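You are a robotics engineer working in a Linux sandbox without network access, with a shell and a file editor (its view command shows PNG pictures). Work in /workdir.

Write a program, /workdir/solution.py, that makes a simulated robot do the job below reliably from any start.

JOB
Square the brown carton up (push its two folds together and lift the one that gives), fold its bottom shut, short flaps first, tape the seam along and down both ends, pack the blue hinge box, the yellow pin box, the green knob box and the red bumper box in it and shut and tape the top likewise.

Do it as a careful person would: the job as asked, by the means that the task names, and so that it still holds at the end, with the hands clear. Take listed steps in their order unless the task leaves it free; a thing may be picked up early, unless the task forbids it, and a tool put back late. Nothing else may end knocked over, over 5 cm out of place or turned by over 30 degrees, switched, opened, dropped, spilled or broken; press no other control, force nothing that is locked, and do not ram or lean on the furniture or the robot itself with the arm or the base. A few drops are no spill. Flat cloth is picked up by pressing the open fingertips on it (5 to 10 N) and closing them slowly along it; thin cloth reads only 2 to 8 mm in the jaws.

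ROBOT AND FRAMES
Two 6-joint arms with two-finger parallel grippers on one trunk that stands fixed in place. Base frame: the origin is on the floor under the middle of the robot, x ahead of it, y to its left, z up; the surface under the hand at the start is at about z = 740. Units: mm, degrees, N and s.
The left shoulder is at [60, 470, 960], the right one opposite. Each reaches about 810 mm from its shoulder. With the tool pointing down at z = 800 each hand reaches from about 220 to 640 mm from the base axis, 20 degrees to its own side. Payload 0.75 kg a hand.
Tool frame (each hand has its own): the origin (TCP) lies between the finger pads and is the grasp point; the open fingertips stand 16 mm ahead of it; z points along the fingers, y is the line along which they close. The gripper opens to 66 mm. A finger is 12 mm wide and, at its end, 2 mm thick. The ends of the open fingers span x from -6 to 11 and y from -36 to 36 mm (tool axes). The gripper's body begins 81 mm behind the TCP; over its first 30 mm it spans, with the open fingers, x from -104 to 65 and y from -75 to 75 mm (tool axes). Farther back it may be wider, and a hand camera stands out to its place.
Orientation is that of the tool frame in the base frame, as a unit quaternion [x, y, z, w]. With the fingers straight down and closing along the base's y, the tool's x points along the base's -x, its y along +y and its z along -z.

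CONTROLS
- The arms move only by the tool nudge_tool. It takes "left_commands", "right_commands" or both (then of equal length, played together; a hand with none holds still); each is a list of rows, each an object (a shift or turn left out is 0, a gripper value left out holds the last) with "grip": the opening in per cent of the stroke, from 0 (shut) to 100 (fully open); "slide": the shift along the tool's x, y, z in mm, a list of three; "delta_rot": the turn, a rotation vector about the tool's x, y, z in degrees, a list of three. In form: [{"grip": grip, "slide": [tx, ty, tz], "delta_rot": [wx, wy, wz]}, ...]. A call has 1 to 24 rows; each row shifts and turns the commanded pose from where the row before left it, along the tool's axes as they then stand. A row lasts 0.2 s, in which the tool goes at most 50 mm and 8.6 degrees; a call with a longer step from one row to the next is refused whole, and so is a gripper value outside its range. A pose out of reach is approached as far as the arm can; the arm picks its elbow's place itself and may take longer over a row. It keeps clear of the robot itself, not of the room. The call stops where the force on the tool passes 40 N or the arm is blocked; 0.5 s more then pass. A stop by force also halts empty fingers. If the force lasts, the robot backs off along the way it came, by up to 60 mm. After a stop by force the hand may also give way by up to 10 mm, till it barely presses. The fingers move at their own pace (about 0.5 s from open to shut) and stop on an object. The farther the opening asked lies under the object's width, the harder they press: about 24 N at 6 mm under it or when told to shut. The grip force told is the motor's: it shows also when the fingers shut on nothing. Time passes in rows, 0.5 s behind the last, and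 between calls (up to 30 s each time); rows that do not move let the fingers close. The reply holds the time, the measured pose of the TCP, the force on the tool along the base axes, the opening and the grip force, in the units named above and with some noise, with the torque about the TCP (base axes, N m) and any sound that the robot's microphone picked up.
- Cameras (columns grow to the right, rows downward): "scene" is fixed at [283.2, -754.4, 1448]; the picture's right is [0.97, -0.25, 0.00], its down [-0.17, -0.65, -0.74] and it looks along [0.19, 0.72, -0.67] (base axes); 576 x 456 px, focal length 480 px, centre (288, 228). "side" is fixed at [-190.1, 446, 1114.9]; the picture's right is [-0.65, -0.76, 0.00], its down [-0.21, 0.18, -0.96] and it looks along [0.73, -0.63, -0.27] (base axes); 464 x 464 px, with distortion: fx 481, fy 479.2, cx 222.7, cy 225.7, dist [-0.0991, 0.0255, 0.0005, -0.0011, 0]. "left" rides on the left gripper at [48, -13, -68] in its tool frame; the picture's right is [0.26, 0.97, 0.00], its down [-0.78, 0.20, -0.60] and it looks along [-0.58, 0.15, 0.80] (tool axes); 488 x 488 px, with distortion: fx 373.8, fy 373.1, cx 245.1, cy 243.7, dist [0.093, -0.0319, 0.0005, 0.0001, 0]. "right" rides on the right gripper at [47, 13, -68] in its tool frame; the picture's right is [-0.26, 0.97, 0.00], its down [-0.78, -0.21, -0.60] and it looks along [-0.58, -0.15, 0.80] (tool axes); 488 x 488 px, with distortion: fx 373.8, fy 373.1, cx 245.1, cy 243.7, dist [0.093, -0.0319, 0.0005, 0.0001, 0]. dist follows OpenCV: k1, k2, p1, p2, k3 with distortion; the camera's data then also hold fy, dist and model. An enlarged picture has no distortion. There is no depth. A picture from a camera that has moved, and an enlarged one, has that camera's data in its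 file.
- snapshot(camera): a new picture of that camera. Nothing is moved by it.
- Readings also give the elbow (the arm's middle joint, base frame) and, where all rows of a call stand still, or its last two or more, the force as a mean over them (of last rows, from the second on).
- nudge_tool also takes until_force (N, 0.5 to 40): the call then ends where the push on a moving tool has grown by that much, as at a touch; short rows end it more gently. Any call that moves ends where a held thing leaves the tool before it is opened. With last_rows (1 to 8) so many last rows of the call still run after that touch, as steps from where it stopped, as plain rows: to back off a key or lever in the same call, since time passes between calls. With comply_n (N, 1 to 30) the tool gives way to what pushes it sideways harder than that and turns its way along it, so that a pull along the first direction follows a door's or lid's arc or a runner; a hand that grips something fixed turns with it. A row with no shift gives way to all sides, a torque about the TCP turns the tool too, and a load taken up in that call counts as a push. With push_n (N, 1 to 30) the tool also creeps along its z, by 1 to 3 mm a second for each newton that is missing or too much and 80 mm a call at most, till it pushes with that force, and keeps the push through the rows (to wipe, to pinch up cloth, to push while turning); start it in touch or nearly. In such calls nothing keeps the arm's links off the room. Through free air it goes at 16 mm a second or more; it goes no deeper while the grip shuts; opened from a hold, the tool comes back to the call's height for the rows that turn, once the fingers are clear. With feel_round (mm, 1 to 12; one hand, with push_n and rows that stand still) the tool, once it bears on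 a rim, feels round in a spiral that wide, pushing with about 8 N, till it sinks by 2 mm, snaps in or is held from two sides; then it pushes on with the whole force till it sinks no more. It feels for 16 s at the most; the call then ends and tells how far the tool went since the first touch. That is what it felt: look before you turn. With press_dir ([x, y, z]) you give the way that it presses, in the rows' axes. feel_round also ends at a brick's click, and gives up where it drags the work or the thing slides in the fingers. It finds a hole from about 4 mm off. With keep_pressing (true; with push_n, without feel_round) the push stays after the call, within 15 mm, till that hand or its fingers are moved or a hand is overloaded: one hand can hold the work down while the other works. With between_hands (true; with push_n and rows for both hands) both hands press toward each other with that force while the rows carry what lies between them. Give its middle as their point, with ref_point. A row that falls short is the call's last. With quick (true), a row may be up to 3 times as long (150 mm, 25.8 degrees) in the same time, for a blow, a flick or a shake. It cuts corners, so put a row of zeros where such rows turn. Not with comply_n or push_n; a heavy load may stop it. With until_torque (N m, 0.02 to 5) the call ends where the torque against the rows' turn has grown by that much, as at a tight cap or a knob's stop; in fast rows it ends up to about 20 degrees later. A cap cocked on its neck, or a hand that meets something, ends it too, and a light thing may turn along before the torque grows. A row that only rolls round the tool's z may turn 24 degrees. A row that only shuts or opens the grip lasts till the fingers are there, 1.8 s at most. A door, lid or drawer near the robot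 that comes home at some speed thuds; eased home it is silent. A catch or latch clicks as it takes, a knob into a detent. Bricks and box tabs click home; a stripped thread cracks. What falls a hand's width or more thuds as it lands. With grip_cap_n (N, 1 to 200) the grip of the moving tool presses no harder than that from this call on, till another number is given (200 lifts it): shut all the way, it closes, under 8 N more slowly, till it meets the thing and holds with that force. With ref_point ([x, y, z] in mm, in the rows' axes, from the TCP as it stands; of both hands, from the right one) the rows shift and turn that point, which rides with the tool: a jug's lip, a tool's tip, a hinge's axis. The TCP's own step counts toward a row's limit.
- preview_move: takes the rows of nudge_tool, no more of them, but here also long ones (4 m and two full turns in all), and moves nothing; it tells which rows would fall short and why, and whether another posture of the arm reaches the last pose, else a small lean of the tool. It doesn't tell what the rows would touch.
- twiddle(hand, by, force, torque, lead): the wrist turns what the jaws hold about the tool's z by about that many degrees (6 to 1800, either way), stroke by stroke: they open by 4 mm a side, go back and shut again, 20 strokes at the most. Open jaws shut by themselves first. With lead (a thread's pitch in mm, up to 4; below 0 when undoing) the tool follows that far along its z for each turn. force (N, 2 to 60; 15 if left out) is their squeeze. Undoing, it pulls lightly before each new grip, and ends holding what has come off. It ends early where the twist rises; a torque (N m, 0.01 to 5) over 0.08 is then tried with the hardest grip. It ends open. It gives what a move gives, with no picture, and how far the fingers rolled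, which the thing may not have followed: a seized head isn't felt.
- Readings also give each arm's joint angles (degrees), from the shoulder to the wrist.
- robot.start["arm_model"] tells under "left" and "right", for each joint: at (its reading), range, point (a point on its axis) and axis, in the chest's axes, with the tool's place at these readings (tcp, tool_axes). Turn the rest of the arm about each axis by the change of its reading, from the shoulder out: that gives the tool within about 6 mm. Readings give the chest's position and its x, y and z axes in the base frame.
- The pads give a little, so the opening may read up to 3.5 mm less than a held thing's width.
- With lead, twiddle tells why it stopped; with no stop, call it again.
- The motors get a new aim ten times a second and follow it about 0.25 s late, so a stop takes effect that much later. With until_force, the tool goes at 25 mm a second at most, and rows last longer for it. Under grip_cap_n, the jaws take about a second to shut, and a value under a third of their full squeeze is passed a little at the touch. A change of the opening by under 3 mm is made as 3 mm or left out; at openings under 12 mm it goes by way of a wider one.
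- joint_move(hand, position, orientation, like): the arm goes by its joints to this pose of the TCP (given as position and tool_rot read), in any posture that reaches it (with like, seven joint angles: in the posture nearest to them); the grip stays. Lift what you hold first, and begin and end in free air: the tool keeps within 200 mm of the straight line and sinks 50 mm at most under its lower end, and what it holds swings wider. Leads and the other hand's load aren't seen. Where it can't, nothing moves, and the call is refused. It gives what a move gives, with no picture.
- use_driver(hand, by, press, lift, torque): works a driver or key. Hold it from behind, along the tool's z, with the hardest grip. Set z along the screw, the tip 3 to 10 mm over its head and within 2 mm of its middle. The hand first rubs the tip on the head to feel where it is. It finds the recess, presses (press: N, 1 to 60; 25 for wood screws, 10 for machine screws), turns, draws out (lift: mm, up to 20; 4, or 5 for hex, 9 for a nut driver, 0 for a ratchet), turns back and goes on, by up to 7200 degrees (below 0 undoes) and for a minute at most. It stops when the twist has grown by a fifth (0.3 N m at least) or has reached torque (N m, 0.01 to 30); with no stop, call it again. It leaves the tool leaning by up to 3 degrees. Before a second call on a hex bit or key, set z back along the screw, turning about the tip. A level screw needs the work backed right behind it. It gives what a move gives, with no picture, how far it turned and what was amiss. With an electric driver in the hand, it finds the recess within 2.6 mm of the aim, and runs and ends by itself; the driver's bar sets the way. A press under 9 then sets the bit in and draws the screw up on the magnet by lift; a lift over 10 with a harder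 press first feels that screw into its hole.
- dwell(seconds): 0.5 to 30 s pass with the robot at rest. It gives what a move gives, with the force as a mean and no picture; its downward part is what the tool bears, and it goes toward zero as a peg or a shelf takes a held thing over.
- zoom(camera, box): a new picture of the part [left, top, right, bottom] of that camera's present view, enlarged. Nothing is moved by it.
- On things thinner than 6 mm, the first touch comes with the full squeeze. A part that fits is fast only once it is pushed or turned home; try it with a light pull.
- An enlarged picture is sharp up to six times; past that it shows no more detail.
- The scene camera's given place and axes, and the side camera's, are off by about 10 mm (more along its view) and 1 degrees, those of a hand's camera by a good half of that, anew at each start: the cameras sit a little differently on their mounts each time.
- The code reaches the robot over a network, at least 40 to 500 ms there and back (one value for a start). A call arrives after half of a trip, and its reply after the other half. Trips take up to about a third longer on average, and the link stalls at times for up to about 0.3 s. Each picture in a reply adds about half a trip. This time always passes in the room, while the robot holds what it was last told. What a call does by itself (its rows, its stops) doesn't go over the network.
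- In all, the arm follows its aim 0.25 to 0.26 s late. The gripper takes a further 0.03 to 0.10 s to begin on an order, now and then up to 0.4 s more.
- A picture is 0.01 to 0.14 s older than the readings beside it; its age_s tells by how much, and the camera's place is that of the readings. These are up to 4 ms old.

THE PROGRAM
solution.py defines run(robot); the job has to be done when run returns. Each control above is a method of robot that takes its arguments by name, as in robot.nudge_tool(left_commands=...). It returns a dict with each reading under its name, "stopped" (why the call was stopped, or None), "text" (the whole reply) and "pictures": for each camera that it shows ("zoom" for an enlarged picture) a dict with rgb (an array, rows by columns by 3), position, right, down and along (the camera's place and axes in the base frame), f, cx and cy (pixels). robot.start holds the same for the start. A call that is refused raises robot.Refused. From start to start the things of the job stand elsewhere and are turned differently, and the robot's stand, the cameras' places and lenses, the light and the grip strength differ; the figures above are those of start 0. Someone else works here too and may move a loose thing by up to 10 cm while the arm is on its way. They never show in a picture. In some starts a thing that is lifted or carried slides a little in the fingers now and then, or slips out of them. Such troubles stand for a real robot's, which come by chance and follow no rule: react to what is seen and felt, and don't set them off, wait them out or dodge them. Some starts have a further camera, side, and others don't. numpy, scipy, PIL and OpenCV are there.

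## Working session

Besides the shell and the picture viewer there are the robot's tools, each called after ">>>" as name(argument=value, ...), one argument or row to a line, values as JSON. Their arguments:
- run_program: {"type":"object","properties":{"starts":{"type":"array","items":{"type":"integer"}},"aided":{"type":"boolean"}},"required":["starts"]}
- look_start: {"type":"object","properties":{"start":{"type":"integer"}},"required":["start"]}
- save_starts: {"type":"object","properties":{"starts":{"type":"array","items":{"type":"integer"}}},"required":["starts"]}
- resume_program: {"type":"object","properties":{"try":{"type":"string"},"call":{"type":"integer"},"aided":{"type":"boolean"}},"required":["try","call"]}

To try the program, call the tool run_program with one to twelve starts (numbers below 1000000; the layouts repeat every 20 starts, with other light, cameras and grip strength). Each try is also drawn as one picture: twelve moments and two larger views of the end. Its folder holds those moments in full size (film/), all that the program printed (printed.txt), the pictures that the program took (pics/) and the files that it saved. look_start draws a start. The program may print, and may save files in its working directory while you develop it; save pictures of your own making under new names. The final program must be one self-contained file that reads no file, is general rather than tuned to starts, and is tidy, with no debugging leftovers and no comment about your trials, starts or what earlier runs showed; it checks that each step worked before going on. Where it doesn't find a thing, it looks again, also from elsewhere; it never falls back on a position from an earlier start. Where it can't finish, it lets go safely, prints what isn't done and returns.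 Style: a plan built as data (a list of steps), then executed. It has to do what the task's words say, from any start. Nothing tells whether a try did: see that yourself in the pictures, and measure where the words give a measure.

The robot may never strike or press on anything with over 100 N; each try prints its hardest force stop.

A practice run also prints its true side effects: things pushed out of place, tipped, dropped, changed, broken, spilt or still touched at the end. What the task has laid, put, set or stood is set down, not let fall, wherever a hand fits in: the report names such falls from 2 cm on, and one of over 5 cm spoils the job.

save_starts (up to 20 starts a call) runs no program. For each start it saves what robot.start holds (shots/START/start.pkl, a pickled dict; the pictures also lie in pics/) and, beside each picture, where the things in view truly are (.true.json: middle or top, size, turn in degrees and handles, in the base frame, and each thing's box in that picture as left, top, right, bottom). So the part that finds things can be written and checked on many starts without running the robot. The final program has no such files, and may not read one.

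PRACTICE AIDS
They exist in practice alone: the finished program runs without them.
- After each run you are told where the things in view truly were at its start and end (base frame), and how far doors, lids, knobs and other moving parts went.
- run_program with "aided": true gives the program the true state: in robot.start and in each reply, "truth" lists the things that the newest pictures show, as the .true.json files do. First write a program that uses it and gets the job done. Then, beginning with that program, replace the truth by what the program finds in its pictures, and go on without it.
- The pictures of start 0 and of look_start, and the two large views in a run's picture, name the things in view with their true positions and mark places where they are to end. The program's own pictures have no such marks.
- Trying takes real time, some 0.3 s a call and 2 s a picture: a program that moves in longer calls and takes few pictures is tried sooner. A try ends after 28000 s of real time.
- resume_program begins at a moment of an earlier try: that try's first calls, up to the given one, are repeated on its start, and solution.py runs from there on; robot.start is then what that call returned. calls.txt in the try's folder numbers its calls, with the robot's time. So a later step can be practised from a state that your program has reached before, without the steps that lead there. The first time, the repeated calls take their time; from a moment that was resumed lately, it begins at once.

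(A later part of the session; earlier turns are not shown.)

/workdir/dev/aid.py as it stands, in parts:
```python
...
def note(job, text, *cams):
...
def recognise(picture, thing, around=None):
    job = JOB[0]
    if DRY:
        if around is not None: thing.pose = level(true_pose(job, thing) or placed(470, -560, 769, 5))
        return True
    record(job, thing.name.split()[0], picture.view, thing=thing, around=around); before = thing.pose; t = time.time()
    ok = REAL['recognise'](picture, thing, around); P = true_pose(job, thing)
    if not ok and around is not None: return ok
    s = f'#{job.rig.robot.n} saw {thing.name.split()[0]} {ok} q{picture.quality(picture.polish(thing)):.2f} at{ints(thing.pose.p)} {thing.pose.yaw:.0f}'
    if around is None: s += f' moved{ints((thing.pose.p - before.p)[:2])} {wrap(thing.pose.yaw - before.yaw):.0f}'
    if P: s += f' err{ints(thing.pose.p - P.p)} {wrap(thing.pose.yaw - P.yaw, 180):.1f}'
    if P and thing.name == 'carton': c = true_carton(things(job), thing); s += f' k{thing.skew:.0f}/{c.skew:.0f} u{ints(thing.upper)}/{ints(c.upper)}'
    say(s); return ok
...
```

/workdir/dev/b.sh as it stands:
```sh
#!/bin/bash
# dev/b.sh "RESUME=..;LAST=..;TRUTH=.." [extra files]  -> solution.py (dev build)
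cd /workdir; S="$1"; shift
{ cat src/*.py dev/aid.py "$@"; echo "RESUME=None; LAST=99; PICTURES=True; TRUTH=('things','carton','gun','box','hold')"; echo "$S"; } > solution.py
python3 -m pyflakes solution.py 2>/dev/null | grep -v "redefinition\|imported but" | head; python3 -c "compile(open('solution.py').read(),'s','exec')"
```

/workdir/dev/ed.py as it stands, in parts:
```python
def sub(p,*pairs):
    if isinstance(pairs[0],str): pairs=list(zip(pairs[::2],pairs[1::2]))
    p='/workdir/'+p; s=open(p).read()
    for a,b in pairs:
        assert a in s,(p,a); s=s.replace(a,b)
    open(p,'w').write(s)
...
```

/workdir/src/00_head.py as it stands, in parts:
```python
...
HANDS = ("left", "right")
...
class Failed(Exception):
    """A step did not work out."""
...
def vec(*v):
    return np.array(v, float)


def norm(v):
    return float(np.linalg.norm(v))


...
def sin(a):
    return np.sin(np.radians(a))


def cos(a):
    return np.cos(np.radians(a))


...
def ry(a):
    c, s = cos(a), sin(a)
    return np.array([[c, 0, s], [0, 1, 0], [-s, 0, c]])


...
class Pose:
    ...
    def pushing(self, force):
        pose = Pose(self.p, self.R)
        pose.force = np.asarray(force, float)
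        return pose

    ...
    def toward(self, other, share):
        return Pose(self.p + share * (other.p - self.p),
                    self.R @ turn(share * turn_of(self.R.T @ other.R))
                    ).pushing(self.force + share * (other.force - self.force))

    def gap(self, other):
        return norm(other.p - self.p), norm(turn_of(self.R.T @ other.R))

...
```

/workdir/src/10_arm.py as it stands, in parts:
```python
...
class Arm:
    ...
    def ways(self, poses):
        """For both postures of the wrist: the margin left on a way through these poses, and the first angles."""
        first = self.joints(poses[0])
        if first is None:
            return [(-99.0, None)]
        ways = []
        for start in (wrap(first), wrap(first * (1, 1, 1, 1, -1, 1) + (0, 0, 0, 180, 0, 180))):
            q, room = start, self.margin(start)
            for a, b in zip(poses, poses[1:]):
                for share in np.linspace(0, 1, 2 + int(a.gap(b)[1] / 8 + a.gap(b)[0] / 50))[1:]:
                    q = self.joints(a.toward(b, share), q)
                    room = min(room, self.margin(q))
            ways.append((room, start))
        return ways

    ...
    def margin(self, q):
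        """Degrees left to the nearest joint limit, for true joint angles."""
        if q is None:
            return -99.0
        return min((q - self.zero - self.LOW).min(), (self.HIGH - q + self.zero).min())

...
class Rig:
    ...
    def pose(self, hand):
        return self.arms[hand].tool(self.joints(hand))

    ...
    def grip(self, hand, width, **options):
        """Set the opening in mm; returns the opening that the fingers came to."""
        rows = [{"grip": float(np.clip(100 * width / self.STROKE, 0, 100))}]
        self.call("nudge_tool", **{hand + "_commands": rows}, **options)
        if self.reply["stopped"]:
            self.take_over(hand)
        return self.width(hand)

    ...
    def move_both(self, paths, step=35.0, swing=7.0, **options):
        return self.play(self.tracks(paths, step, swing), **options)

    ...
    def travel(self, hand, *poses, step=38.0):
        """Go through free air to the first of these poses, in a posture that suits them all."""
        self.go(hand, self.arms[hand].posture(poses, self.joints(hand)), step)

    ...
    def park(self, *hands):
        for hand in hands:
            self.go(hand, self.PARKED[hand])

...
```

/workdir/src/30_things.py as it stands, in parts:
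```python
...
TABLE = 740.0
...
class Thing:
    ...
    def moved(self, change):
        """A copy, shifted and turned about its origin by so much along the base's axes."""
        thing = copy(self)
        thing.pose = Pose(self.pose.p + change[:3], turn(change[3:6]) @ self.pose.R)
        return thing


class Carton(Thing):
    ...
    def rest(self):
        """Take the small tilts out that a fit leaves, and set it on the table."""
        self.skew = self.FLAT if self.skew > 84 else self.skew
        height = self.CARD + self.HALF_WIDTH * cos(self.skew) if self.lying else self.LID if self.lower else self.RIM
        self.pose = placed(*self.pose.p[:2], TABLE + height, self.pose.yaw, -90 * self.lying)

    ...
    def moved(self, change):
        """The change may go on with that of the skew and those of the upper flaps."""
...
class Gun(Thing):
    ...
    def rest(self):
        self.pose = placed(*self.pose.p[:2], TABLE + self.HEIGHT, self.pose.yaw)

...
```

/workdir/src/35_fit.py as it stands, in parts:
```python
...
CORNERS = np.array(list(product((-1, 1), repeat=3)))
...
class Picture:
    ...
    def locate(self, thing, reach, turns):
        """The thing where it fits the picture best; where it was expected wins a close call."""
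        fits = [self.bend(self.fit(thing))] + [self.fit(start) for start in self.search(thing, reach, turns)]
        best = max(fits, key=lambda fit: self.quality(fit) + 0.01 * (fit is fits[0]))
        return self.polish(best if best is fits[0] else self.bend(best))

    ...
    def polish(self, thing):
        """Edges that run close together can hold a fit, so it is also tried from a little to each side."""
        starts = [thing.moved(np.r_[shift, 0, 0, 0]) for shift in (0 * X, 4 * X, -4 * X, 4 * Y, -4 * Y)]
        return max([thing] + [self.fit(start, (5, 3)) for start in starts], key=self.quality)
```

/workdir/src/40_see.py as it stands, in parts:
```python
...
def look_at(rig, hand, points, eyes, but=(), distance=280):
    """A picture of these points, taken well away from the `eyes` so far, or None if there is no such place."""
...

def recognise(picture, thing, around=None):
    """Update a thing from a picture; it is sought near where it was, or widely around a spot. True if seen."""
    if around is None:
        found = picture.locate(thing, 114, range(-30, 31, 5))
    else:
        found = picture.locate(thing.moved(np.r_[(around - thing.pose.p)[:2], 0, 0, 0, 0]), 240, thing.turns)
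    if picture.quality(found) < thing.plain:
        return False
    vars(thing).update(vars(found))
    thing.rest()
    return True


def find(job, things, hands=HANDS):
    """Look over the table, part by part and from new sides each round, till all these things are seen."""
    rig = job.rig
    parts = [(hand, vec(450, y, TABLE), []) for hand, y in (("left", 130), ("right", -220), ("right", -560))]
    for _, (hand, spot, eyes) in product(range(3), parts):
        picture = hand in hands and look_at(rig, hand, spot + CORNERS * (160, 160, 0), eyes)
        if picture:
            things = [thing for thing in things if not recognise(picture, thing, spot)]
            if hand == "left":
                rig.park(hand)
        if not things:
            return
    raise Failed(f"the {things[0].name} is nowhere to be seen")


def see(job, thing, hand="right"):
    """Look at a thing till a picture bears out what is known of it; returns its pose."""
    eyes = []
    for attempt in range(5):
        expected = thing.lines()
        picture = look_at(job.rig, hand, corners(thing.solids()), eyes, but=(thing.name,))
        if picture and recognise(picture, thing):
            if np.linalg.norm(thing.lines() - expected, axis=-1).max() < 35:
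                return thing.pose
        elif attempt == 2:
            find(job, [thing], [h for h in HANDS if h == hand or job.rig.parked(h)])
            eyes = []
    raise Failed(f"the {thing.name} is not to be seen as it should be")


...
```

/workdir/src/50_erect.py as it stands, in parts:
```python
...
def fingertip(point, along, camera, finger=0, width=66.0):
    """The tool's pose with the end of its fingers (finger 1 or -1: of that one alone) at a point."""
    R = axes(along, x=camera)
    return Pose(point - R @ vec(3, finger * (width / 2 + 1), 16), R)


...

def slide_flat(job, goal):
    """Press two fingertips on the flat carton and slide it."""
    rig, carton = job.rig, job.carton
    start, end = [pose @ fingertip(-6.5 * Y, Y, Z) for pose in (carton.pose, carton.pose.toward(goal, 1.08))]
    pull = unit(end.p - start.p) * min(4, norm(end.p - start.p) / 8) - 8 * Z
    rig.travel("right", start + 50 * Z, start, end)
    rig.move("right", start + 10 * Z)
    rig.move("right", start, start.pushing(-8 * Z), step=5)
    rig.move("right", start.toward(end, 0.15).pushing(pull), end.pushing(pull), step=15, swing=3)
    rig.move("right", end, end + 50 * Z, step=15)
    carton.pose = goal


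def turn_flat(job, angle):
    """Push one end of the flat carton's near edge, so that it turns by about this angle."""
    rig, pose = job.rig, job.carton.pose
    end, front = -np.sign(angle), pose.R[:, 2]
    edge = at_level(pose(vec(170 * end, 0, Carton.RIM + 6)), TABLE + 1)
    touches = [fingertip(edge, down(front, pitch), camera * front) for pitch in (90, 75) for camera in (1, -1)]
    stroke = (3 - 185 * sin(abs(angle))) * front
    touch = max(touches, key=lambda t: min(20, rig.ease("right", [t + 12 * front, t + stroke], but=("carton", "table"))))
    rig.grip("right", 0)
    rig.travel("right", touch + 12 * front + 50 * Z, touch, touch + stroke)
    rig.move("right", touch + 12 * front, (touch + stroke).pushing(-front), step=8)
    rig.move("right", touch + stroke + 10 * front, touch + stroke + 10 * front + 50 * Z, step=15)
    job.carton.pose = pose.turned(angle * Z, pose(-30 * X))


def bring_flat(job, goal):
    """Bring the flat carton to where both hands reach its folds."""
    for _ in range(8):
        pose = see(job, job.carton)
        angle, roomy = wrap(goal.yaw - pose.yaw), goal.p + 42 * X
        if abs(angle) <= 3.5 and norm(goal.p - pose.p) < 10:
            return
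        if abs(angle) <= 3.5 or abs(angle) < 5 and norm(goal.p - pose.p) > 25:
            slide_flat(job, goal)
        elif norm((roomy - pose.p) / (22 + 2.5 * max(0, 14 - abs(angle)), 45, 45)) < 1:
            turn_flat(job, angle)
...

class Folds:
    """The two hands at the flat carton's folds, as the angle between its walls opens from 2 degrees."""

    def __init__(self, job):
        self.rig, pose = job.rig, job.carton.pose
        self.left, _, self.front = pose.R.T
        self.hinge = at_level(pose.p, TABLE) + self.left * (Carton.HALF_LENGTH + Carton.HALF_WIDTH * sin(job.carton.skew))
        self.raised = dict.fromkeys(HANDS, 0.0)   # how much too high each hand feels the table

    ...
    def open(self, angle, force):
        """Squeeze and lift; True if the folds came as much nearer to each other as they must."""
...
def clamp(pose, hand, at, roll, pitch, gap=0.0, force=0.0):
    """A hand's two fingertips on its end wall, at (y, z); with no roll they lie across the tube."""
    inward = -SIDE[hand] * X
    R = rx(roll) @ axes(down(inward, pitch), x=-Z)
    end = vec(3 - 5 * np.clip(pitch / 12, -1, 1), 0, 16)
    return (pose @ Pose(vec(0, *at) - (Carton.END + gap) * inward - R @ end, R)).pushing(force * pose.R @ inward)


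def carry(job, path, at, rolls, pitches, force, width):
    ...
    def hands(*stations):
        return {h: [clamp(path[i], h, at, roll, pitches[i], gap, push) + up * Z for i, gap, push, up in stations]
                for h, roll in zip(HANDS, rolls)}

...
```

```bash
cd /workdir
cat dev/ed.py dev/dry.py; python3 - <<'E'
import sys; sys.path.insert(0,'dev')
from ed import *
p='src/50_erect.py'
sub(p,"clamp(path[i], h, at, roll, pitches[i], gap, push) + up * Z for","clamp(path[i] + up * Z, h, at, roll, pitches[i], gap, push) for")
s=open(p).read()
a=s.index("def slide_flat"); b=s.index("class Folds")
s=s[:a]+'''def slide_flat(job, goal):
    """Press both hands' fingertips on the flat carton and slide it; from far off the right hand does it alone."""
    rig, start = job.rig, job.carton.pose
    path = [start.toward(goal, share) for share in np.linspace(0, 1, 5)]

    def ease(hand, tip):
        return min(20, *[rig.ease(hand, [pose @ tip for pose in way], but=("carton", "table")) for way in (path, path[::-1])])

    lefts = [fingertip(vec(x, x / 28 - 7.8, 30), cos(pitch) * ry(-heading) @ -X + sin(pitch) * Y, -Y)
             for x, pitch, heading in product((130, 160), (70, 60, 50), (0, -25, -50))]
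    tips = {"left": max(lefts, key=lambda tip: ease("left", tip)), "right": fingertip(vec(-110, -6.5, 0), Y, Z)}
    if ease("left", tips["left"]) < 3:
        tips = {"right": fingertip(-6.5 * Y, Y, Z)}
    ways = {hand: [pose @ tip for pose in path] for hand, tip in tips.items()}
    pulls = {hand: (way[-1].p - way[0].p) * 2 / max(10, norm(way[-1].p - way[0].p)) for hand, way in ways.items()}
    for hand, way in ways.items():
        rig.grip(hand, 0)
        rig.travel(hand, way[0] + 50 * Z, *way)
    rig.move_both({h: [way[0] + 10 * Z] for h, way in ways.items()})
    rig.move_both({h: [way[0], way[0].pushing(-6 * Z)] for h, way in ways.items()}, step=5)
    rig.move_both({h: [pose.pushing(pulls[h] - 6 * Z) for pose in way] for h, way in ways.items()}, step=12, swing=3)
    note(job, "slid")
    rig.move_both({h: [way[-1], way[-1] + 50 * Z] for h, way in ways.items()}, step=15)
    job.carton.pose = goal
    rig.park("left")


def bring_flat(job, goal):
    """Bring the flat carton to where both hands reach its folds."""
    for _ in range(6):
        shift, twist = see(job, job.carton).gap(goal)
        if shift < 10 and twist < 3.5:
            return
        slide_flat(job, goal)
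    raise Failed("the flat carton does not slide into place")


'''+s[b:]
open(p,'w').write(s)

p='src/40_see.py'
s=open(p).read()
a=s.index("def recognise"); b=s.index("def see(")
s=s[:a]+'''def recognise(picture, thing, around=None, to_beat=0.0):
    """Update a thing from a picture; it is sought near where it was, or widely around a spot.

    Returns how well it fits there, or 0 if it is not seen.
    """
    if around is None:
        found = picture.locate(thing, 114, range(-30, 31, 5))
    else:
        found = picture.locate(thing.moved(np.r_[(around - thing.pose.p)[:2], 0, 0, 0, 0]), 240, thing.turns)
    quality = picture.quality(found)
    if quality < max(thing.plain, to_beat):
        return 0.0
    vars(thing).update(vars(found))
    thing.rest()
    return quality


def find(job, things, hands=HANDS):
    """Look over the table, part by part and from new sides each round, till all these things are seen."""
    rig, seen = job.rig, dict.fromkeys(things, 0.0)
    parts = [(hand, vec(450, y, TABLE), []) for hand, y in (("right", -220), ("right", -560), ("left", 130))]
    for _ in range(3):
        for hand, spot, eyes in parts:
            doubtful = [thing for thing in things if seen[thing] < 1.25 * thing.plain]
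            picture = doubtful and hand in hands and look_at(rig, hand, spot + CORNERS * (160, 160, 0), eyes)
            if picture:
                for thing in doubtful:
                    seen[thing] = recognise(picture, thing, spot, seen[thing]) or seen[thing]
                if hand == "left":
                    rig.park(hand)
        if all(seen.values()):
            return
    raise Failed(f"the {min(seen, key=seen.get).name} is nowhere to be seen")


'''+s[b:]
s=s.replace('''(("right", -220), ("right", -560), ("left", 130))''','''(("left", 130), ("right", -220), ("right", -560))''')
open(p,'w').write(s)
sub('dev/aid.py',"def recognise(picture, thing, around=None):","def recognise(picture, thing, around=None, to_beat=0.):","REAL['recognise'](picture, thing, around)","REAL['recognise'](picture, thing, around, to_beat)","{thing.name.split()[0]} {ok} q{picture.quality(picture.polish(thing)):.2f} at","{thing.name.split()[0]} q{ok:.2f} at")
E
cat > tmp/t.py <<'E'
import sys; sys.argv=['x','1']
E
dev/b.sh "LAST=4"; for s in 1 3; do python3 dev/dry.py $s 2>&1 | tail -5; done
```

```text
def sub(p,*pairs):
    if isinstance(pairs[0],str): pairs=list(zip(pairs[::2],pairs[1::2]))
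    p='/workdir/'+p; s=open(p).read()
    for a,b in pairs:
        assert a in s,(p,a); s=s.replace(a,b)
    open(p,'w').write(s)
def between(p,a,b,new):
    p='/workdir/'+p; s=open(p).read(); i=s.index(a); j=s.index(b,i) if b else len(s); open(p,'w').write(s[:i]+new+s[j:])
"""kinematics-only run: python3 dev/dry.py START ['RESUME=..'] """
import sys,os
dry=None
exec(open('/workdir/dev/off.py').read())
n=int(sys.argv[1]); exec(' '.join(sys.argv[2:]))
import json
class Dry:
    Refused=ZeroDivisionError
    def __init__(s):
        s.start=pickle.load(open(f'/workdir/shots/{n}/start.pkl','rb')); s.rig=None
        s.start['truth']=[t for f in glob.glob(f'/workdir/shots/{n}/pics/*.true.json') for t in json.load(open(f))['things']]
    def snapshot(s,camera): return s.start
    def any(s,**kw):
        r=dict(s.rig.reply); r['stopped']=None; r['text']=''; r['heard']='rip snap'
        for h in HANDS:
            a=s.rig.arms[h]; q=s.rig.aim[h]
            if kw.get('hand')==h: q=np.delete(kw['like'],2)*a.mirror
            P=a.tool(q); r[h+'_position']=P.p; r[h+'_tool_rot']=Rotation.from_matrix(P.R).as_quat()
            r[h+'_joint angles']=np.insert(q*a.mirror,2,0)
            for row in kw.get(h+'_commands',[]):
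                if 'grip' in row:
                    w=row['grip']*0.66; was=r[h+'_gripper_width']
                    r[h+'_gripper_width']=w if w or not(was==50 or was in(63,66) and kw.get('grip_cap_n')==14) else 22 if was==50 else 46
        return r
    def __getattr__(s,n): return s.any
dry=Dry(); _init=Rig.__init__
def init(s,r): _init(s,r); dry.rig=s
Rig.__init__=init
match_views=lambda views:[]
M={}; _cmd=Rig.command
def _c(s,h,q,f):
    m=M.setdefault(h,[99,99,99,'',0]); m[0]=min(m[0],s.arms[h].margin(q)); m[1]=min(m[1],abs(q[4])); m[4]+=1
    c=s.clearance(h,q,but=('carton','table'))[0]
    if c<m[2]: m[2]=c; m[3]=max(s.blocks,key=lambda k:k not in('carton','table') and s.clearance(h,q,but=('carton','table',k))[0]-c+1e-6*(k=='stand'))
    return _cmd(s,h,q,f)
Rig.command=_c
T0=[time.time()]
def dry_tell(job,tag):
    print(f'{tag[:34]:34}',*[f'{h[0]}: n{m[4]} m{m[0]:.0f} s{m[1]:.0f} c{m[2]:.0f} {m[3][:5] if m[2]<25 else ""};' for h,m in M.items()],f'{time.time()-T0[0]:.0f}s'); M.clear(); T0[0]=time.time()
run(dry)
33 tape the top's seam             r: n37 m60 s28 c32 ; l: n35 m18 s1 c38 ; 0s
34 tape the top's last end         r: n75 m24 s43 c6 stand; l: n43 m20 s51 c22 stand; 0s
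35 put the tape gun back           r: n109 m27 s16 c28 ; 0s
36 check the top's tape            r: n9 m35 s49 c99 ; l: n22 m41 s50 c99 ; 0s
ran to the end 537 [453, -222, 747] yaw80 k-88 u[0, 90, 90, 0]
33 tape the top's seam             r: n37 m60 s28 c32 ; l: n35 m18 s1 c38 ; 0s
34 tape the top's last end         r: n75 m24 s43 c6 stand; l: n43 m20 s51 c22 stand; 0s
35 put the tape gun back           r: n109 m27 s16 c28 ; 0s
36 check the top's tape            r: n9 m35 s49 c99 ; l: n22 m41 s50 c99 ; 0s
ran to the end 536 [431, -236, 747] yaw93 k-88 u[0, 0, 90, 0]
```

```bash
cd /workdir; for s in $(seq 0 19); do echo -n "$s: "; python3 dev/dry.py $s 'LAST=2' 2>&1 | grep "^1 \|Fail\|Error" | cut -c30-; done
```

```text
0: n rea r: n47 m24 s35 c91 ; l: n53 m7 s27 c4 yello; 0s
1: n rea r: n53 m24 s35 c90 ; l: n56 m6 s27 c4 yello; 0s
2: n rea r: n46 m23 s35 c62 ; l: n56 m8 s36 c31 ; 0s
3: n rea r: n46 m24 s35 c83 ; l: n54 m14 s36 c30 ; 0s
4: n rea r: n49 m23 s35 c87 ; l: n54 m11 s36 c30 ; 0s
5: n rea r: n45 m18 s41 c99 ; l: n1 m41 s85 c99 ; 0s
6: n rea r: n49 m24 s35 c84 ; l: n54 m10 s36 c30 ; 0s
7: n rea r: n47 m24 s35 c84 ; l: n55 m12 s36 c30 ; 0s
8: n rea r: n43 m23 s35 c91 ; l: n52 m6 s36 c30 ; 0s
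9: n rea r: n50 m24 s35 c91 ; l: n54 m17 s36 c30 ; 1s
10: n rea r: n46 m23 s35 c71 ; l: n56 m14 s33 c34 ; 0s
11: n rea r: n46 m22 s35 c64 ; l: n54 m6 s27 c4 yello; 0s
12: n rea r: n46 m23 s35 c56 ; l: n54 m5 s27 c4 yello; 0s
13: n rea r: n45 m23 s35 c60 ; l: n53 m4 s27 c4 yello; 0s
14: n rea r: n49 m24 s35 c91 ; l: n53 m9 s36 c30 ; 0s
15: n rea r: n46 m23 s34 c91 ; l: n53 m4 s27 c4 yello; 0s
16: n rea r: n50 m22 s35 c51 ; l: n59 m6 s27 c4 yello; 0s
17: n rea r: n46 m23 s35 c83 ; l: n55 m11 s36 c30 ; 0s
18: n rea r: n46 m24 s35 c83 ; l: n55 m11 s36 c30 ; 0s
19: n rea r: n46 m24 s35 c83 ; l: n55 m11 s36 c30 ; 0s
```

```bash
cd /workdir; python3 - <<'E'
import sys; sys.path.insert(0,'dev')
from ed import *
sub('src/50_erect.py','''    lefts = [fingertip(vec(x, x / 28 - 7.8, 30), cos(pitch) * ry(-heading) @ -X + sin(pitch) * Y, -Y)
             for x, pitch, heading in product((130, 160), (70, 60, 50), (0, -25, -50))]''','''    lefts = [fingertip(vec(x, x / 28 - 7.8, 40), cos(pitch) * ry(-heading) @ -X + sin(pitch) * Y, -Y)
             for x, pitch, heading in product((130, 100, 160), (60, 50, 40), (25, 40, 10))]''')
E
dev/b.sh "LAST=4"; for s in 0 1 5 12 13 15 16 17; do echo -n "$s: "; python3 dev/dry.py $s 'LAST=2' 2>&1 | grep "^1 \|Fail\|Error" | cut -c30-; done
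```

```text
0: n rea r: n47 m24 s35 c91 ; l: n55 m12 s29 c30 ; 1s
1: n rea r: n53 m24 s35 c90 ; l: n58 m10 s29 c30 ; 1s
5: n rea r: n45 m22 s34 c91 ; l: n54 m7 s17 c4 yello; 1s
12: n rea r: n46 m23 s35 c56 ; l: n84 m12 s14 c18 stand; 1s
13: n rea r: n46 m23 s35 c60 ; l: n84 m11 s14 c18 stand; 1s
15:  hand cannot reach {poses[hand].p.round()}")
reach [ 336. -132.  759.]
16: n rea r: n50 m22 s35 c51 ; l: n91 m11 s14 c11 stand; 1s
17: n rea r: n45 m23 s35 c83 ; l: n83 m19 s13 c18 stand; 1s
```

```bash
cd /workdir; python3 dev/dry.py 5 > tmp/dry_before.txt 2>&1; python3 - <<'E'
import sys; sys.path.insert(0,'dev')
from ed import *
sub('src/10_arm.py','''                    room = min(room, self.margin(q))
''','''                    room = min(room, self.margin(q), 99 if q is None else abs(q[4]))
''','''        """For both postures of the wrist: the margin left on a way through these poses, and the first angles."""''',
'''        """For both postures of the wrist: the margin left on a way through these poses, and the first angles.

        A straight wrist counts as a limit, too.
        """''')
sub('src/50_erect.py','''    def ease(hand, tip):
        return min(20, *[rig.ease(hand, [pose @ tip for pose in way], but=("carton", "table")) for way in (path, path[::-1])])
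''','''    def ease(tip):
        way = [pose @ tip for pose in (start + 50 * Z, *path, goal + 50 * Z)]
        return min(15, *[rig.ease("left", poses, but=("carton", "table")) for poses in (way, way[1:], way[-2::-1])])
''','max(lefts, key=lambda tip: ease("left", tip))','max(lefts, key=ease)','ease("left", tips["left"])','ease(tips["left"])',
'rig.travel(hand, way[0] + 50 * Z, *way)','rig.travel(hand, way[0] + 50 * Z, *way, way[-1] + 50 * Z)',
'product((130, 100, 160), (60, 50, 40), (25, 40, 10))','product((130, 100, 160), (60, 50, 70), (25, 10, 40))')
E
dev/b.sh "LAST=4"; for s in 0 1 5 12 13 15 16 17; do echo -n "$s: "; python3 dev/dry.py $s 'LAST=2' 2>&1 | grep "^1 \|Fail\|Error" | cut -c30-; done;  python3 dev/dry.py 5 > tmp/dry_after.txt 2>&1; diff <(sed 's/ [0-9]*s$//' tmp/dry_before.txt) <(sed 's/ [0-9]*s$//' tmp/dry_after.txt)
```

```text
0: n rea r: n47 m24 s35 c91 ; l: n55 m12 s29 c30 ; 1s
1: n rea r: n53 m24 s35 c90 ; l: n58 m10 s29 c30 ; 1s
5: n rea r: n45 m22 s34 c91 ; l: n54 m7 s17 c4 yello; 1s
12: n rea r: n46 m23 s35 c56 ; l: n84 m12 s14 c18 stand; 1s
13: n rea r: n46 m23 s35 c60 ; l: n84 m11 s14 c18 stand; 1s
15: n rea r: n47 m23 s34 c91 ; l: n56 m8 s29 c31 ; 1s
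16: n rea r: n50 m22 s35 c51 ; l: n88 m10 s14 c18 stand; 1s
17: n rea r: n46 m23 s35 c83 ; l: n55 m15 s29 c31 ; 1s
25c25
< 24 fetch the red bumper box        l: n91 m18 s10 c3 red b;
---
> 24 fetch the red bumper box        l: n83 m17 s20 c4 red b;
38c38
< ran to the end 537 [406, -260, 747] yaw73 k-88 u[0, 90, 90, 0]
---
> ran to the end 536 [406, -260, 747] yaw73 k-88 u[0, 90, 90, 0]
```

```bash
cd /workdir; dev/b.sh ""
```

```text
(no output)
```

>>> run_program(
  starts=[0,1,2,3],
  aided=true,
)

```text
start 0: the program ran to its end; ended at 1208 s after 665 calls; force stops 0; side effects: none; picture: runs/088_start0/film.png
truly, at the start (base frame, mm): brown carton middle [431.0, -144.0, 742.0], turned -105.0 degrees; blue hinge box middle [395.0, 180.0, 769.0], turned -90.0 degrees; brown carton inside top [388.0, -132.0, 828.0], turned -105.0 degrees; yellow pin box middle [395.0, 65.0, 764.0], turned -90.0 degrees; green knob box middle [485.0, 180.0, 769.0], turned -90.0 degrees; red bumper box middle [485.0, 65.0, 761.0], turned -90.0 degrees; brown carton front bottom flap middle [341.0, -119.0, 742.0], turned to 0.0 degrees (shut 90.0, open 0.0); brown carton left bottom flap middle [354.0, -86.0, 749.0], turned to 0.0 degrees (shut 90.0, open 0.0); brown carton left wall middle [440.0, -110.0, 749.0], turned to 2.0 degrees (shut 90.0, open 0.0); brown carton back bottom flap middle [296.0, -283.0, 752.0], turned to 0.0 degrees (shut 90.0, open 0.0); brown carton back wall middle [386.0, -307.0, 752.0], turned to 178.0 degrees (shut 90.0, open 0.0); brown carton right bottom flap middle [290.0, -318.0, 745.0], turned to -0.0 degrees (shut 90.0, open 0.0); brown carton left top flap middle [527.0, -133.0, 749.0], turned to 0.0 degrees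 (shut 90.0, open 0.0); brown carton right wall middle [377.0, -342.0, 745.0], turned to 2.0 degrees (shut 90.0, open 0.0); brown carton front top flap middle [522.0, -168.0, 742.0], turned to 0.0 degrees (shut 90.0, open 0.0); brown carton back top flap middle [477.0, -332.0, 752.0], turned to 0.0 degrees (shut 90.0, open 0.0)
truly, at the end (base frame, mm): brown carton middle [467.0, -154.0, 792.0], turned -50.0 degrees; blue hinge box middle [407.0, -172.0, 766.0], turned -48.0 degrees; brown carton inside top [400.0, -210.0, 748.0], turned -50.0 degrees; yellow pin box middle [411.0, -287.0, 762.0], turned -41.0 degrees; green knob box middle [362.0, -217.0, 766.0], turned -50.0 degrees; red bumper box middle [468.0, -243.0, 760.0], turned -50.0 degrees; brown carton right top flap middle [452.0, -273.0, 839.0], turned to 90.0 degrees (shut 90.0, open 0.0); brown carton right wall middle [481.0, -305.0, 792.0], turned to 88.0 degrees (shut 90.0, open 0.0); red tape gun middle [474.0, -566.0, 769.0], turned 18.0 degrees; brown carton back top flap middle [371.0, -242.0, 843.0], turned to 90.2 degrees (shut 90.0, open 0.0); brown carton front top flap middle [434.0, -182.0, 843.0], turned to 90.3 degrees (shut 90.0, open 0.0); carton leaflet middle [765.0, -236.0, 873.0], turned -88.0 degrees; brown carton back wall middle [338.0, -270.0, 792.0], turned to 92.0 degrees (shut 90.0, open 0.0); brown carton left top flap middle [352.0, -151.0, 839.0], turned to 90.0 degrees (shut 90.0, open 0.0); brown carton back bottom flap middle [371.0, -242.0, 742.0], turned to 90.0 degrees (shut 90.0, open 0.0); brown carton front bottom flap middle [434.0, -182.0, 742.0], turned to 90.0 degrees (shut 90.0, open 0.0)
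truly, parts that move: brown carton front bottom flap turns from 90 (shut) to 0 (open) degrees: 0 at the start, -0.8 to 90.3 on the way, 90 at the end; brown carton left bottom flap turns from 90 (shut) to 0 (open) degrees: 0 at the start, 0 to 129.2 on the way, 89.7 at the end; brown carton left wall turns from 90 (shut) to 0 (open) degrees: 2 at the start, 2 to 135 on the way, 88 at the end; brown carton back bottom flap turns from 90 (shut) to 0 (open) degrees: 0 at the start, -1.4 to 90.4 on the way, 90 at the end; brown carton back wall turns from 90 (shut) to 0 (open) degrees: 178 at the start, 45 to 178 on the way, 92 at the end; brown carton right bottom flap turns from 90 (shut) to 0 (open) degrees: -0 at the start, -0 to 132.2 on the way, 89.7 at the end; brown carton left top flap turns from 90 (shut) to 0 (open) degrees: 0 at the start, -0.6 to 125.2 on the way, 90 at the end; brown carton right wall turns from 90 (shut) to 0 (open) degrees: 2 at the start, 2 to 135 on the way, 88 at the end
ran to the end 665 [402, -212, 792] yaw130 k-2 u[90, 90, 90, 90]

start 1: the program ran to its end; ended at 915 s after 497 calls; force stops 0; side effects: none; picture: runs/088_start1/film.png
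truly, at the start (base frame, mm): brown carton middle [467.0, -139.0, 742.0], turned -100.0 degrees; blue hinge box middle [405.0, 196.0, 769.0], turned -94.0 degrees; brown carton inside top [423.0, -131.0, 828.0], turned -100.0 degrees; yellow pin box middle [397.0, 81.0, 764.0], turned -94.0 degrees; green knob box middle [495.0, 189.0, 769.0], turned -94.0 degrees; red bumper box middle [487.0, 75.0, 761.0], turned -94.0 degrees; brown carton left bottom flap middle [384.0, -89.0, 749.0], turned to 0.0 degrees (shut 90.0, open 0.0); brown carton front bottom flap middle [375.0, -123.0, 742.0], turned to 0.0 degrees (shut 90.0, open 0.0); brown carton left wall middle [473.0, -104.0, 749.0], turned to 2.0 degrees (shut 90.0, open 0.0); brown carton back bottom flap middle [346.0, -290.0, 752.0], turned to 0.0 degrees (shut 90.0, open 0.0); brown carton back wall middle [439.0, -306.0, 752.0], turned to 178.0 degrees (shut 90.0, open 0.0); spares board middle [446.0, 138.0, 744.0], turned -94.0 degrees; brown carton left top flap middle [562.0, -119.0, 749.0], turned to 0.0 degrees (shut 90.0, open 0.0); brown carton front top flap middle [560.0, -154.0, 742.0], turned to 0.0 degrees (shut 90.0, open 0.0); brown carton right bottom flap middle [344.0, -326.0, 745.0], turned to -0.0 degrees (shut 90.0, open 0.0); brown carton right wall middle [433.0, -341.0, 745.0], turned to 2.0 degrees (shut 90.0, open 0.0)
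truly, at the end (base frame, mm): brown carton middle [459.0, -148.0, 792.0], turned -49.0 degrees; blue hinge box middle [395.0, -161.0, 767.0], turned -42.0 degrees; brown carton inside top [394.0, -204.0, 748.0], turned -49.0 degrees; yellow pin box middle [411.0, -272.0, 762.0], turned -48.0 degrees; green knob box middle [301.0, 93.0, 760.0], turned -44.0 degrees; red bumper box middle [487.0, 75.0, 761.0], turned -94.0 degrees; brown carton left top flap middle [315.0, -114.0, 882.0], turned to -1.5 degrees (shut 90.0, open 0.0); brown carton left wall middle [316.0, -114.0, 792.0], turned to 88.0 degrees (shut 90.0, open 0.0); spares board middle [446.0, 138.0, 744.0], turned -94.0 degrees; brown carton left bottom flap middle [345.0, -146.0, 746.0], turned to 89.9 degrees (shut 90.0, open 0.0); brown carton front top flap middle [459.0, -148.0, 886.0], turned to 0.0 degrees (shut 90.0, open 0.0); brown carton back top flap middle [332.0, -265.0, 886.0], turned to 0.7 degrees (shut 90.0, open 0.0); brown carton front bottom flap middle [427.0, -176.0, 742.0], turned to 90.1 degrees (shut 90.0, open 0.0); brown carton back wall middle [332.0, -265.0, 792.0], turned to 92.0 degrees (shut 90.0, open 0.0); brown carton back bottom flap middle [364.0, -237.0, 742.0], turned to 90.1 degrees (shut 90.0, open 0.0); brown carton right top flap middle [475.0, -299.0, 882.0], turned to 0.0 degrees (shut 90.0, open 0.0)
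truly, parts that move: brown carton left bottom flap turns from 90 (shut) to 0 (open) degrees: 0 at the start, 0 to 125.5 on the way, 89.9 at the end; brown carton front bottom flap turns from 90 (shut) to 0 (open) degrees: 0 at the start, -0.4 to 90.3 on the way, 90.1 at the end; brown carton left wall turns from 90 (shut) to 0 (open) degrees: 2 at the start, 2 to 135 on the way, 88 at the end; brown carton back bottom flap turns from 90 (shut) to 0 (open) degrees: 0 at the start, -0.8 to 90.4 on the way, 90.1 at the end; brown carton back wall turns from 90 (shut) to 0 (open) degrees: 178 at the start, 45 to 178 on the way, 92 at the end; brown carton left top flap turns from 90 (shut) to 0 (open) degrees: 0 at the start, -1.9 to 0 on the way, -1.5 at the end; brown carton front top flap turns from 90 (shut) to 0 (open) degrees: 0 at the start, -3.4 to 7.7 on the way, 0 at the end; brown carton right bottom flap turns from 90 (shut) to 0 (open) degrees: -0 at the start, -0 to 132 on the way, 89.9 at the end
FAILED 23 pack the green knob box at #497: the right hand cannot reach [307.  94. 869.]

start 2: the program ran to its end; ended at 1340 s after 664 calls; force stops 0; side effects: none; picture: runs/088_start2/film.png
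truly, at the start (base frame, mm): brown carton middle [435.0, -176.0, 742.0], turned -86.0 degrees; blue hinge box middle [395.0, 180.0, 769.0], turned -90.0 degrees; brown carton inside top [391.0, -180.0, 828.0], turned -86.0 degrees; yellow pin box middle [395.0, 65.0, 764.0], turned -90.0 degrees; green knob box middle [485.0, 180.0, 769.0], turned -90.0 degrees; red bumper box middle [485.0, 65.0, 761.0], turned -90.0 degrees; brown carton left wall middle [433.0, -141.0, 749.0], turned to 2.0 degrees (shut 90.0, open 0.0); brown carton front bottom flap middle [342.0, -183.0, 742.0], turned to 0.0 degrees (shut 90.0, open 0.0); brown carton left bottom flap middle [343.0, -148.0, 749.0], turned to 0.0 degrees (shut 90.0, open 0.0); brown carton back wall middle [448.0, -346.0, 752.0], turned to 178.0 degrees (shut 90.0, open 0.0); brown carton back bottom flap middle [355.0, -353.0, 752.0], turned to 0.0 degrees (shut 90.0, open 0.0); brown carton front top flap middle [529.0, -169.0, 742.0], turned to 0.0 degrees (shut 90.0, open 0.0); brown carton left top flap middle [522.0, -134.0, 749.0], turned to 0.0 degrees (shut 90.0, open 0.0); spares board middle [440.0, 125.0, 744.0], turned -90.0 degrees; brown carton back top flap middle [542.0, -338.0, 752.0], turned to 0.0 degrees (shut 90.0, open 0.0); carton leaflet middle [763.0, -198.0, 873.0], turned -99.0 degrees
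truly, at the end (base frame, mm): brown carton middle [455.0, -145.0, 792.0], turned -48.0 degrees; blue hinge box middle [403.0, -165.0, 766.0], turned -45.0 degrees; brown carton inside top [391.0, -203.0, 748.0], turned -48.0 degrees; yellow pin box middle [408.0, -276.0, 762.0], turned -45.0 degrees; green knob box middle [355.0, -213.0, 766.0], turned -47.0 degrees; red bumper box middle [460.0, -231.0, 760.0], turned -49.0 degrees; brown carton right top flap middle [444.0, -263.0, 839.0], turned to 90.0 degrees (shut 90.0, open 0.0); brown carton right wall middle [474.0, -294.0, 792.0], turned to 89.0 degrees (shut 90.0, open 0.0); red tape gun middle [469.0, -581.0, 769.0], turned 3.0 degrees; brown carton back top flap middle [360.0, -235.0, 843.0], turned to 90.2 degrees (shut 90.0, open 0.0); brown carton front top flap middle [423.0, -174.0, 843.0], turned to 90.3 degrees (shut 90.0, open 0.0); brown carton back wall middle [328.0, -264.0, 792.0], turned to 91.0 degrees (shut 90.0, open 0.0); carton leaflet middle [763.0, -198.0, 873.0], turned -99.0 degrees; brown carton left top flap middle [339.0, -146.0, 839.0], turned to 90.0 degrees (shut 90.0, open 0.0); brown carton back bottom flap middle [360.0, -235.0, 742.0], turned to 90.0 degrees (shut 90.0, open 0.0); brown carton front bottom flap middle [423.0, -174.0, 742.0], turned to 90.0 degrees (shut 90.0, open 0.0)
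truly, parts that move: brown carton left wall turns from 90 (shut) to 0 (open) degrees: 2 at the start, 2 to 135 on the way, 89 at the end; brown carton front bottom flap turns from 90 (shut) to 0 (open) degrees: 0 at the start, -0.7 to 90.3 on the way, 90 at the end; brown carton left bottom flap turns from 90 (shut) to 0 (open) degrees: 0 at the start, 0 to 128.8 on the way, 89.7 at the end; brown carton back wall turns from 90 (shut) to 0 (open) degrees: 178 at the start, 45 to 178 on the way, 91 at the end; brown carton back bottom flap turns from 90 (shut) to 0 (open) degrees: 0 at the start, 0 to 90.5 on the way, 90 at the end; brown carton front top flap turns from 90 (shut) to 0 (open) degrees: 0 at the start, -5.8 to 90.3 on the way, 90.3 at the end; brown carton left top flap turns from 90 (shut) to 0 (open) degrees: 0 at the start, 0 to 124.5 on the way, 90 at the end; brown carton back top flap turns from 90 (shut) to 0 (open) degrees: 0 at the start, -5.5 to 90.3 on the way, 90.2 at the end
solution.py:2099: UserWarning: Optimal rotation is not uniquely or poorly defined for the given sets of vectors.
  A = np.array(A); B = np.array(B); R = Rotation.align_vectors(B - B.mean(0), A - A.mean(0))[0].as_matrix()
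ran to the end 664 [392, -204, 792] yaw132 k-1 u[90, 90, 90, 90]

start 3: the program ran to its end; ended at 488 s after 267 calls; force stops 0; side effects: spares carton back bottom is still touched; spares gun is still touched; picture: runs/088_start3/film.png
truly, at the start (base frame, mm): brown carton middle [427.0, -151.0, 742.0], turned -87.0 degrees; blue hinge box middle [378.0, 180.0, 769.0], turned -83.0 degrees; brown carton inside top [382.0, -153.0, 828.0], turned -87.0 degrees; yellow pin box middle [392.0, 66.0, 764.0], turned -83.0 degrees; green knob box middle [467.0, 191.0, 769.0], turned -83.0 degrees; red bumper box middle [481.0, 76.0, 761.0], turned -83.0 degrees; spares board middle [429.0, 131.0, 744.0], turned -83.0 degrees; brown carton left bottom flap middle [336.0, -120.0, 749.0], turned to 0.0 degrees (shut 90.0, open 0.0); brown carton front bottom flap middle [333.0, -155.0, 742.0], turned to 0.0 degrees (shut 90.0, open 0.0); brown carton left wall middle [425.0, -116.0, 749.0], turned to 2.0 degrees (shut 90.0, open 0.0); brown carton back bottom flap middle [341.0, -325.0, 752.0], turned to 0.0 degrees (shut 90.0, open 0.0); brown carton left top flap middle [515.0, -112.0, 749.0], turned to 0.0 degrees (shut 90.0, open 0.0); brown carton back wall middle [435.0, -320.0, 752.0], turned to 178.0 degrees (shut 90.0, open 0.0); brown carton front top flap middle [521.0, -146.0, 742.0], turned to 0.0 degrees (shut 90.0, open 0.0); brown carton right bottom flap middle [347.0, -360.0, 745.0], turned to -0.0 degrees (shut 90.0, open 0.0); brown carton back top flap middle [528.0, -316.0, 752.0], turned to 0.0 degrees (shut 90.0, open 0.0)
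truly, at the end (base frame, mm): brown carton middle [309.0, -242.0, 876.0], turned -50.0 degrees; blue hinge box middle [378.0, 180.0, 769.0], turned -83.0 degrees; brown carton inside top [376.0, -187.0, 921.0], turned -50.0 degrees; yellow pin box middle [392.0, 66.0, 764.0], turned -83.0 degrees; green knob box middle [467.0, 191.0, 769.0], turned -83.0 degrees; red bumper box middle [481.0, 76.0, 761.0], turned -83.0 degrees; red tape gun middle [320.0, -128.0, 1089.0], turned -77.0 degrees; brown carton left bottom flap middle [326.0, -129.0, 923.0], turned to 90.0 degrees (shut 90.0, open 0.0); brown carton back bottom flap middle [412.0, -162.0, 927.0], turned to 90.3 degrees (shut 90.0, open 0.0); brown carton left wall middle [299.0, -95.0, 876.0], turned to 88.3 degrees (shut 90.0, open 0.0); brown carton back wall middle [446.0, -135.0, 876.0], turned to 91.7 degrees (shut 90.0, open 0.0); brown carton front bottom flap middle [342.0, -214.0, 927.0], turned to 90.3 degrees (shut 90.0, open 0.0); brown carton left top flap middle [299.0, -95.0, 786.0], turned to 0.0 degrees (shut 90.0, open 0.0); brown carton back top flap middle [445.0, -135.0, 783.0], turned to 1.1 degrees (shut 90.0, open 0.0); brown carton right bottom flap middle [429.0, -248.0, 923.0], turned to 90.0 degrees (shut 90.0, open 0.0); brown carton right wall middle [456.0, -282.0, 876.0], turned to 88.3 degrees (shut 90.0, open 0.0)
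truly, parts that move: brown carton left bottom flap turns from 90 (shut) to 0 (open) degrees: 0 at the start, 0 to 127.2 on the way, 90 at the end; brown carton front bottom flap turns from 90 (shut) to 0 (open) degrees: 0 at the start, -0.5 to 90.3 on the way, 90.3 at the end; brown carton left wall turns from 90 (shut) to 0 (open) degrees: 2 at the start, 2 to 135 on the way, 88.3 at the end; brown carton back bottom flap turns from 90 (shut) to 0 (open) degrees: 0 at the start, -1.2 to 90.3 on the way, 90.3 at the end; brown carton left top flap turns from 90 (shut) to 0 (open) degrees: 0 at the start, 0 to 0 on the way, 0 at the end; brown carton back wall turns from 90 (shut) to 0 (open) degrees: 178 at the start, 45 to 178 on the way, 91.7 at the end; brown carton front top flap turns from 90 (shut) to 0 (open) degrees: 0 at the start, -1 to 9.2 on the way, 2.7 at the end; brown carton right bottom flap turns from 90 (shut) to 0 (open) degrees: -0 at the start, -0 to 132.4 on the way, 90 at the end
FAILED 11 tape the bottom's seam at #267: the roller leaves the seam
```

```bash
cd /workdir; sed -n '/^== 22/,$p' runs/088_start1/notes.txt; echo; sed -n '/^== 9 /,$p' runs/088_start3/notes.txt
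```

```text
== 22 fetch the green knob box
#460 saw green q0.20 at[502,187,745] 86 moved[0,-1] 1 err[8,-2,-4] 0.1
#467 glance green True q0.29 moved[-1,-1,1] -1 err[7,-3,-3] -0.5
#468 at the thing Le[0,-2,0] f[4,-2,-7] w61 Re[-2,4,6] f[3,2,-3] w53 | d[2,2,0] r[0,0,0] k-2 u[-2,1,0,0]
#471 set down Le[-4,2,-2] f[1,-1,0] w44 Re[-1,5,7] f[4,2,-4] w53 | d[2,2,0] r[0,0,0] k-2 u[-2,1,0,0] b[35,-29,-25]t4 y[-60,31,-30]t0 g[229,-59,-30]t1
-- 23.ck call 475 28s [395,-206,792] yaw131 k-2 u[-2,1,0,0]
== 23 pack the green knob box
#480 saw green q0.21 at[296,7,740] 131 moved[-5,5] 0 err[5,1,0] -0.1
#489 glance green False q-0.00 moved[0,0,0] 0 err[-5,-86,0] -5.1
#493 saw green q0.18 at[307,95,740] 136 moved[11,88] 5 err[6,2,0] -0.2
#496 saw green q0.19 at[307,94,740] 136 moved[1,-1] -0 err[6,1,0] -0.3
FAILED 23 pack the green knob box at #497: the right hand cannot reach [307.  94. 869.]
#497 failed Re[1,0,2] f[1,4,-5] w63 | d[2,2,0] r[0,0,0] k-2 u[-2,1,0,0]

== 9 take the tape gun
#215 saw tape q0.31 at[484,-571,769] 8 moved[0,0] -0
#224 glance tape True q0.27 moved[-1,0,2] 1 err[-3,-6,2] -0.1
#225 at the thing Le[-1,-2,4] f[-1,4,-19] w66 Re[2,-3,0] f[-18,6,14] w50 | d[2,-1,0] r[0,0,0] k2 u[90,90,90,90] | roller[-474,60,-159] lean90
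#228 hold[-41,-15,-3] phi48 tw0 roller[-477,61,-145] Le[-1,-2,4] f[-2,4,-19] w66 Re[3,-3,0] f[-6,2,4] w22 | d[2,-1,0] r[0,0,0] k2 u[90,90,90,90] | roller[-473,58,-159] lean90
#231 hold[-41,-15,-3] phi46 tw-1 roller[-343,128,-165] Le[-1,-2,3] f[-2,5,-18] w66 Re[5,-2,1] f[1,-1,1] w22 | d[2,-1,0] r[0,0,0] k2 u[90,90,90,90] | roller[-345,131,-166] lean-12
#234 hold[-48,-15,-2] phi43 tw-1 roller[-220,-1,-72] Le[-1,-2,3] f[-2,5,-18] w66 Re[1,-3,-2] f[-10,-3,8] w22 | d[2,-1,0] r[0,0,0] k2 u[90,90,90,90] | roller[-219,4,-69] lean1
-- 10.ck call 235 74s [376,-190,876] yaw130 k2 u[90,90,90,90]
== 10 tape the bottom's first end
   #239 heard rip
   #240 heard rip
#241 hold[-48,-15,-2] phi43 tw-9 roller[-139,14,-33] Le[0,-1,4] f[1,0,-25] w66 Re[3,-4,-2] f[-15,3,12] w24 | d[2,-1,0] r[0,0,0] k2 u[90,90,90,90] | roller[-138,8,-35] lean-13
#242 wall top Le[0,-1,4] f[1,0,-24] w66 Re[3,-3,-1] f[-12,4,9] w24 | d[2,-1,0] r[0,0,0] k2 u[90,90,90,90] | roller[-138,8,-3] lean-13
-- 11.ck call 245 31s [376,-189,876] yaw130 k2 u[90,90,90,90]
== 11 tape the bottom's seam
#247 hold[-52,-15,-2] phi42 tw-2 roller[-121,-9,28] Le[1,-1,3] f[0,0,-27] w66 Re[2,2,2] f[-6,-3,6] w22 | d[2,-1,0] r[0,0,0] k2 u[90,90,90,90] | roller[-120,4,31] lean12
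#255 hold[-50,-15,-3] phi43 tw-1 roller[-115,8,10] Le[1,-1,3] f[0,0,-28] w66 Re[-2,-2,-3] f[-7,-2,-1] w22 | d[2,-1,0] r[0,0,0] k2 u[90,90,90,90] | roller[-112,15,13] lean10
   #256 heard snap,rip
#257 hold[-51,-15,-3] phi42 tw-2 roller[-52,2,10] Le[1,-1,3] f[0,0,-28] w66 Re[1,-3,-2] f[-2,0,-2] w22 | d[2,-1,0] r[0,0,0] k2 u[90,90,90,90] | roller[-51,12,13] lean11
#258 left off Le[1,-2,-4] f[1,-3,-1] w66 Re[0,-3,-1] f[0,1,-2] w22 | d[2,-1,0] r[0,0,0] k2 u[90,90,90,90] | roller[-50,11,13] lean10
   #264 heard rip,rip
#265 hold[-52,-15,-2] phi41 tw-2 roller[23,-3,8] Le[2,-2,5] f[-1,1,-15] w0 Re[1,-2,-2] f[-4,-3,-2] w22 | d[2,-3,0] r[0,0,0] k2 u[90,90,90,90] | roller[25,13,13] lean11
#267 hold[-52,-15,-3] phi41 tw-2 roller[103,3,9] Le[2,-1,5] f[0,0,-16] w0 Re[3,-3,-3] f[-7,-7,0] w22 | d[2,-3,0] r[0,0,0] k2 u[90,90,90,90] | roller[106,17,13] lean10
FAILED 11 tape the bottom's seam at #267: the roller leaves the seam
#267 failed Le[2,-1,5] f[0,0,-16] w0 Re[3,-3,-3] f[-7,-7,0] w22 | d[2,-3,0] r[0,0,0] k2 u[90,90,90,90] | roller[106,17,13] lean10
```

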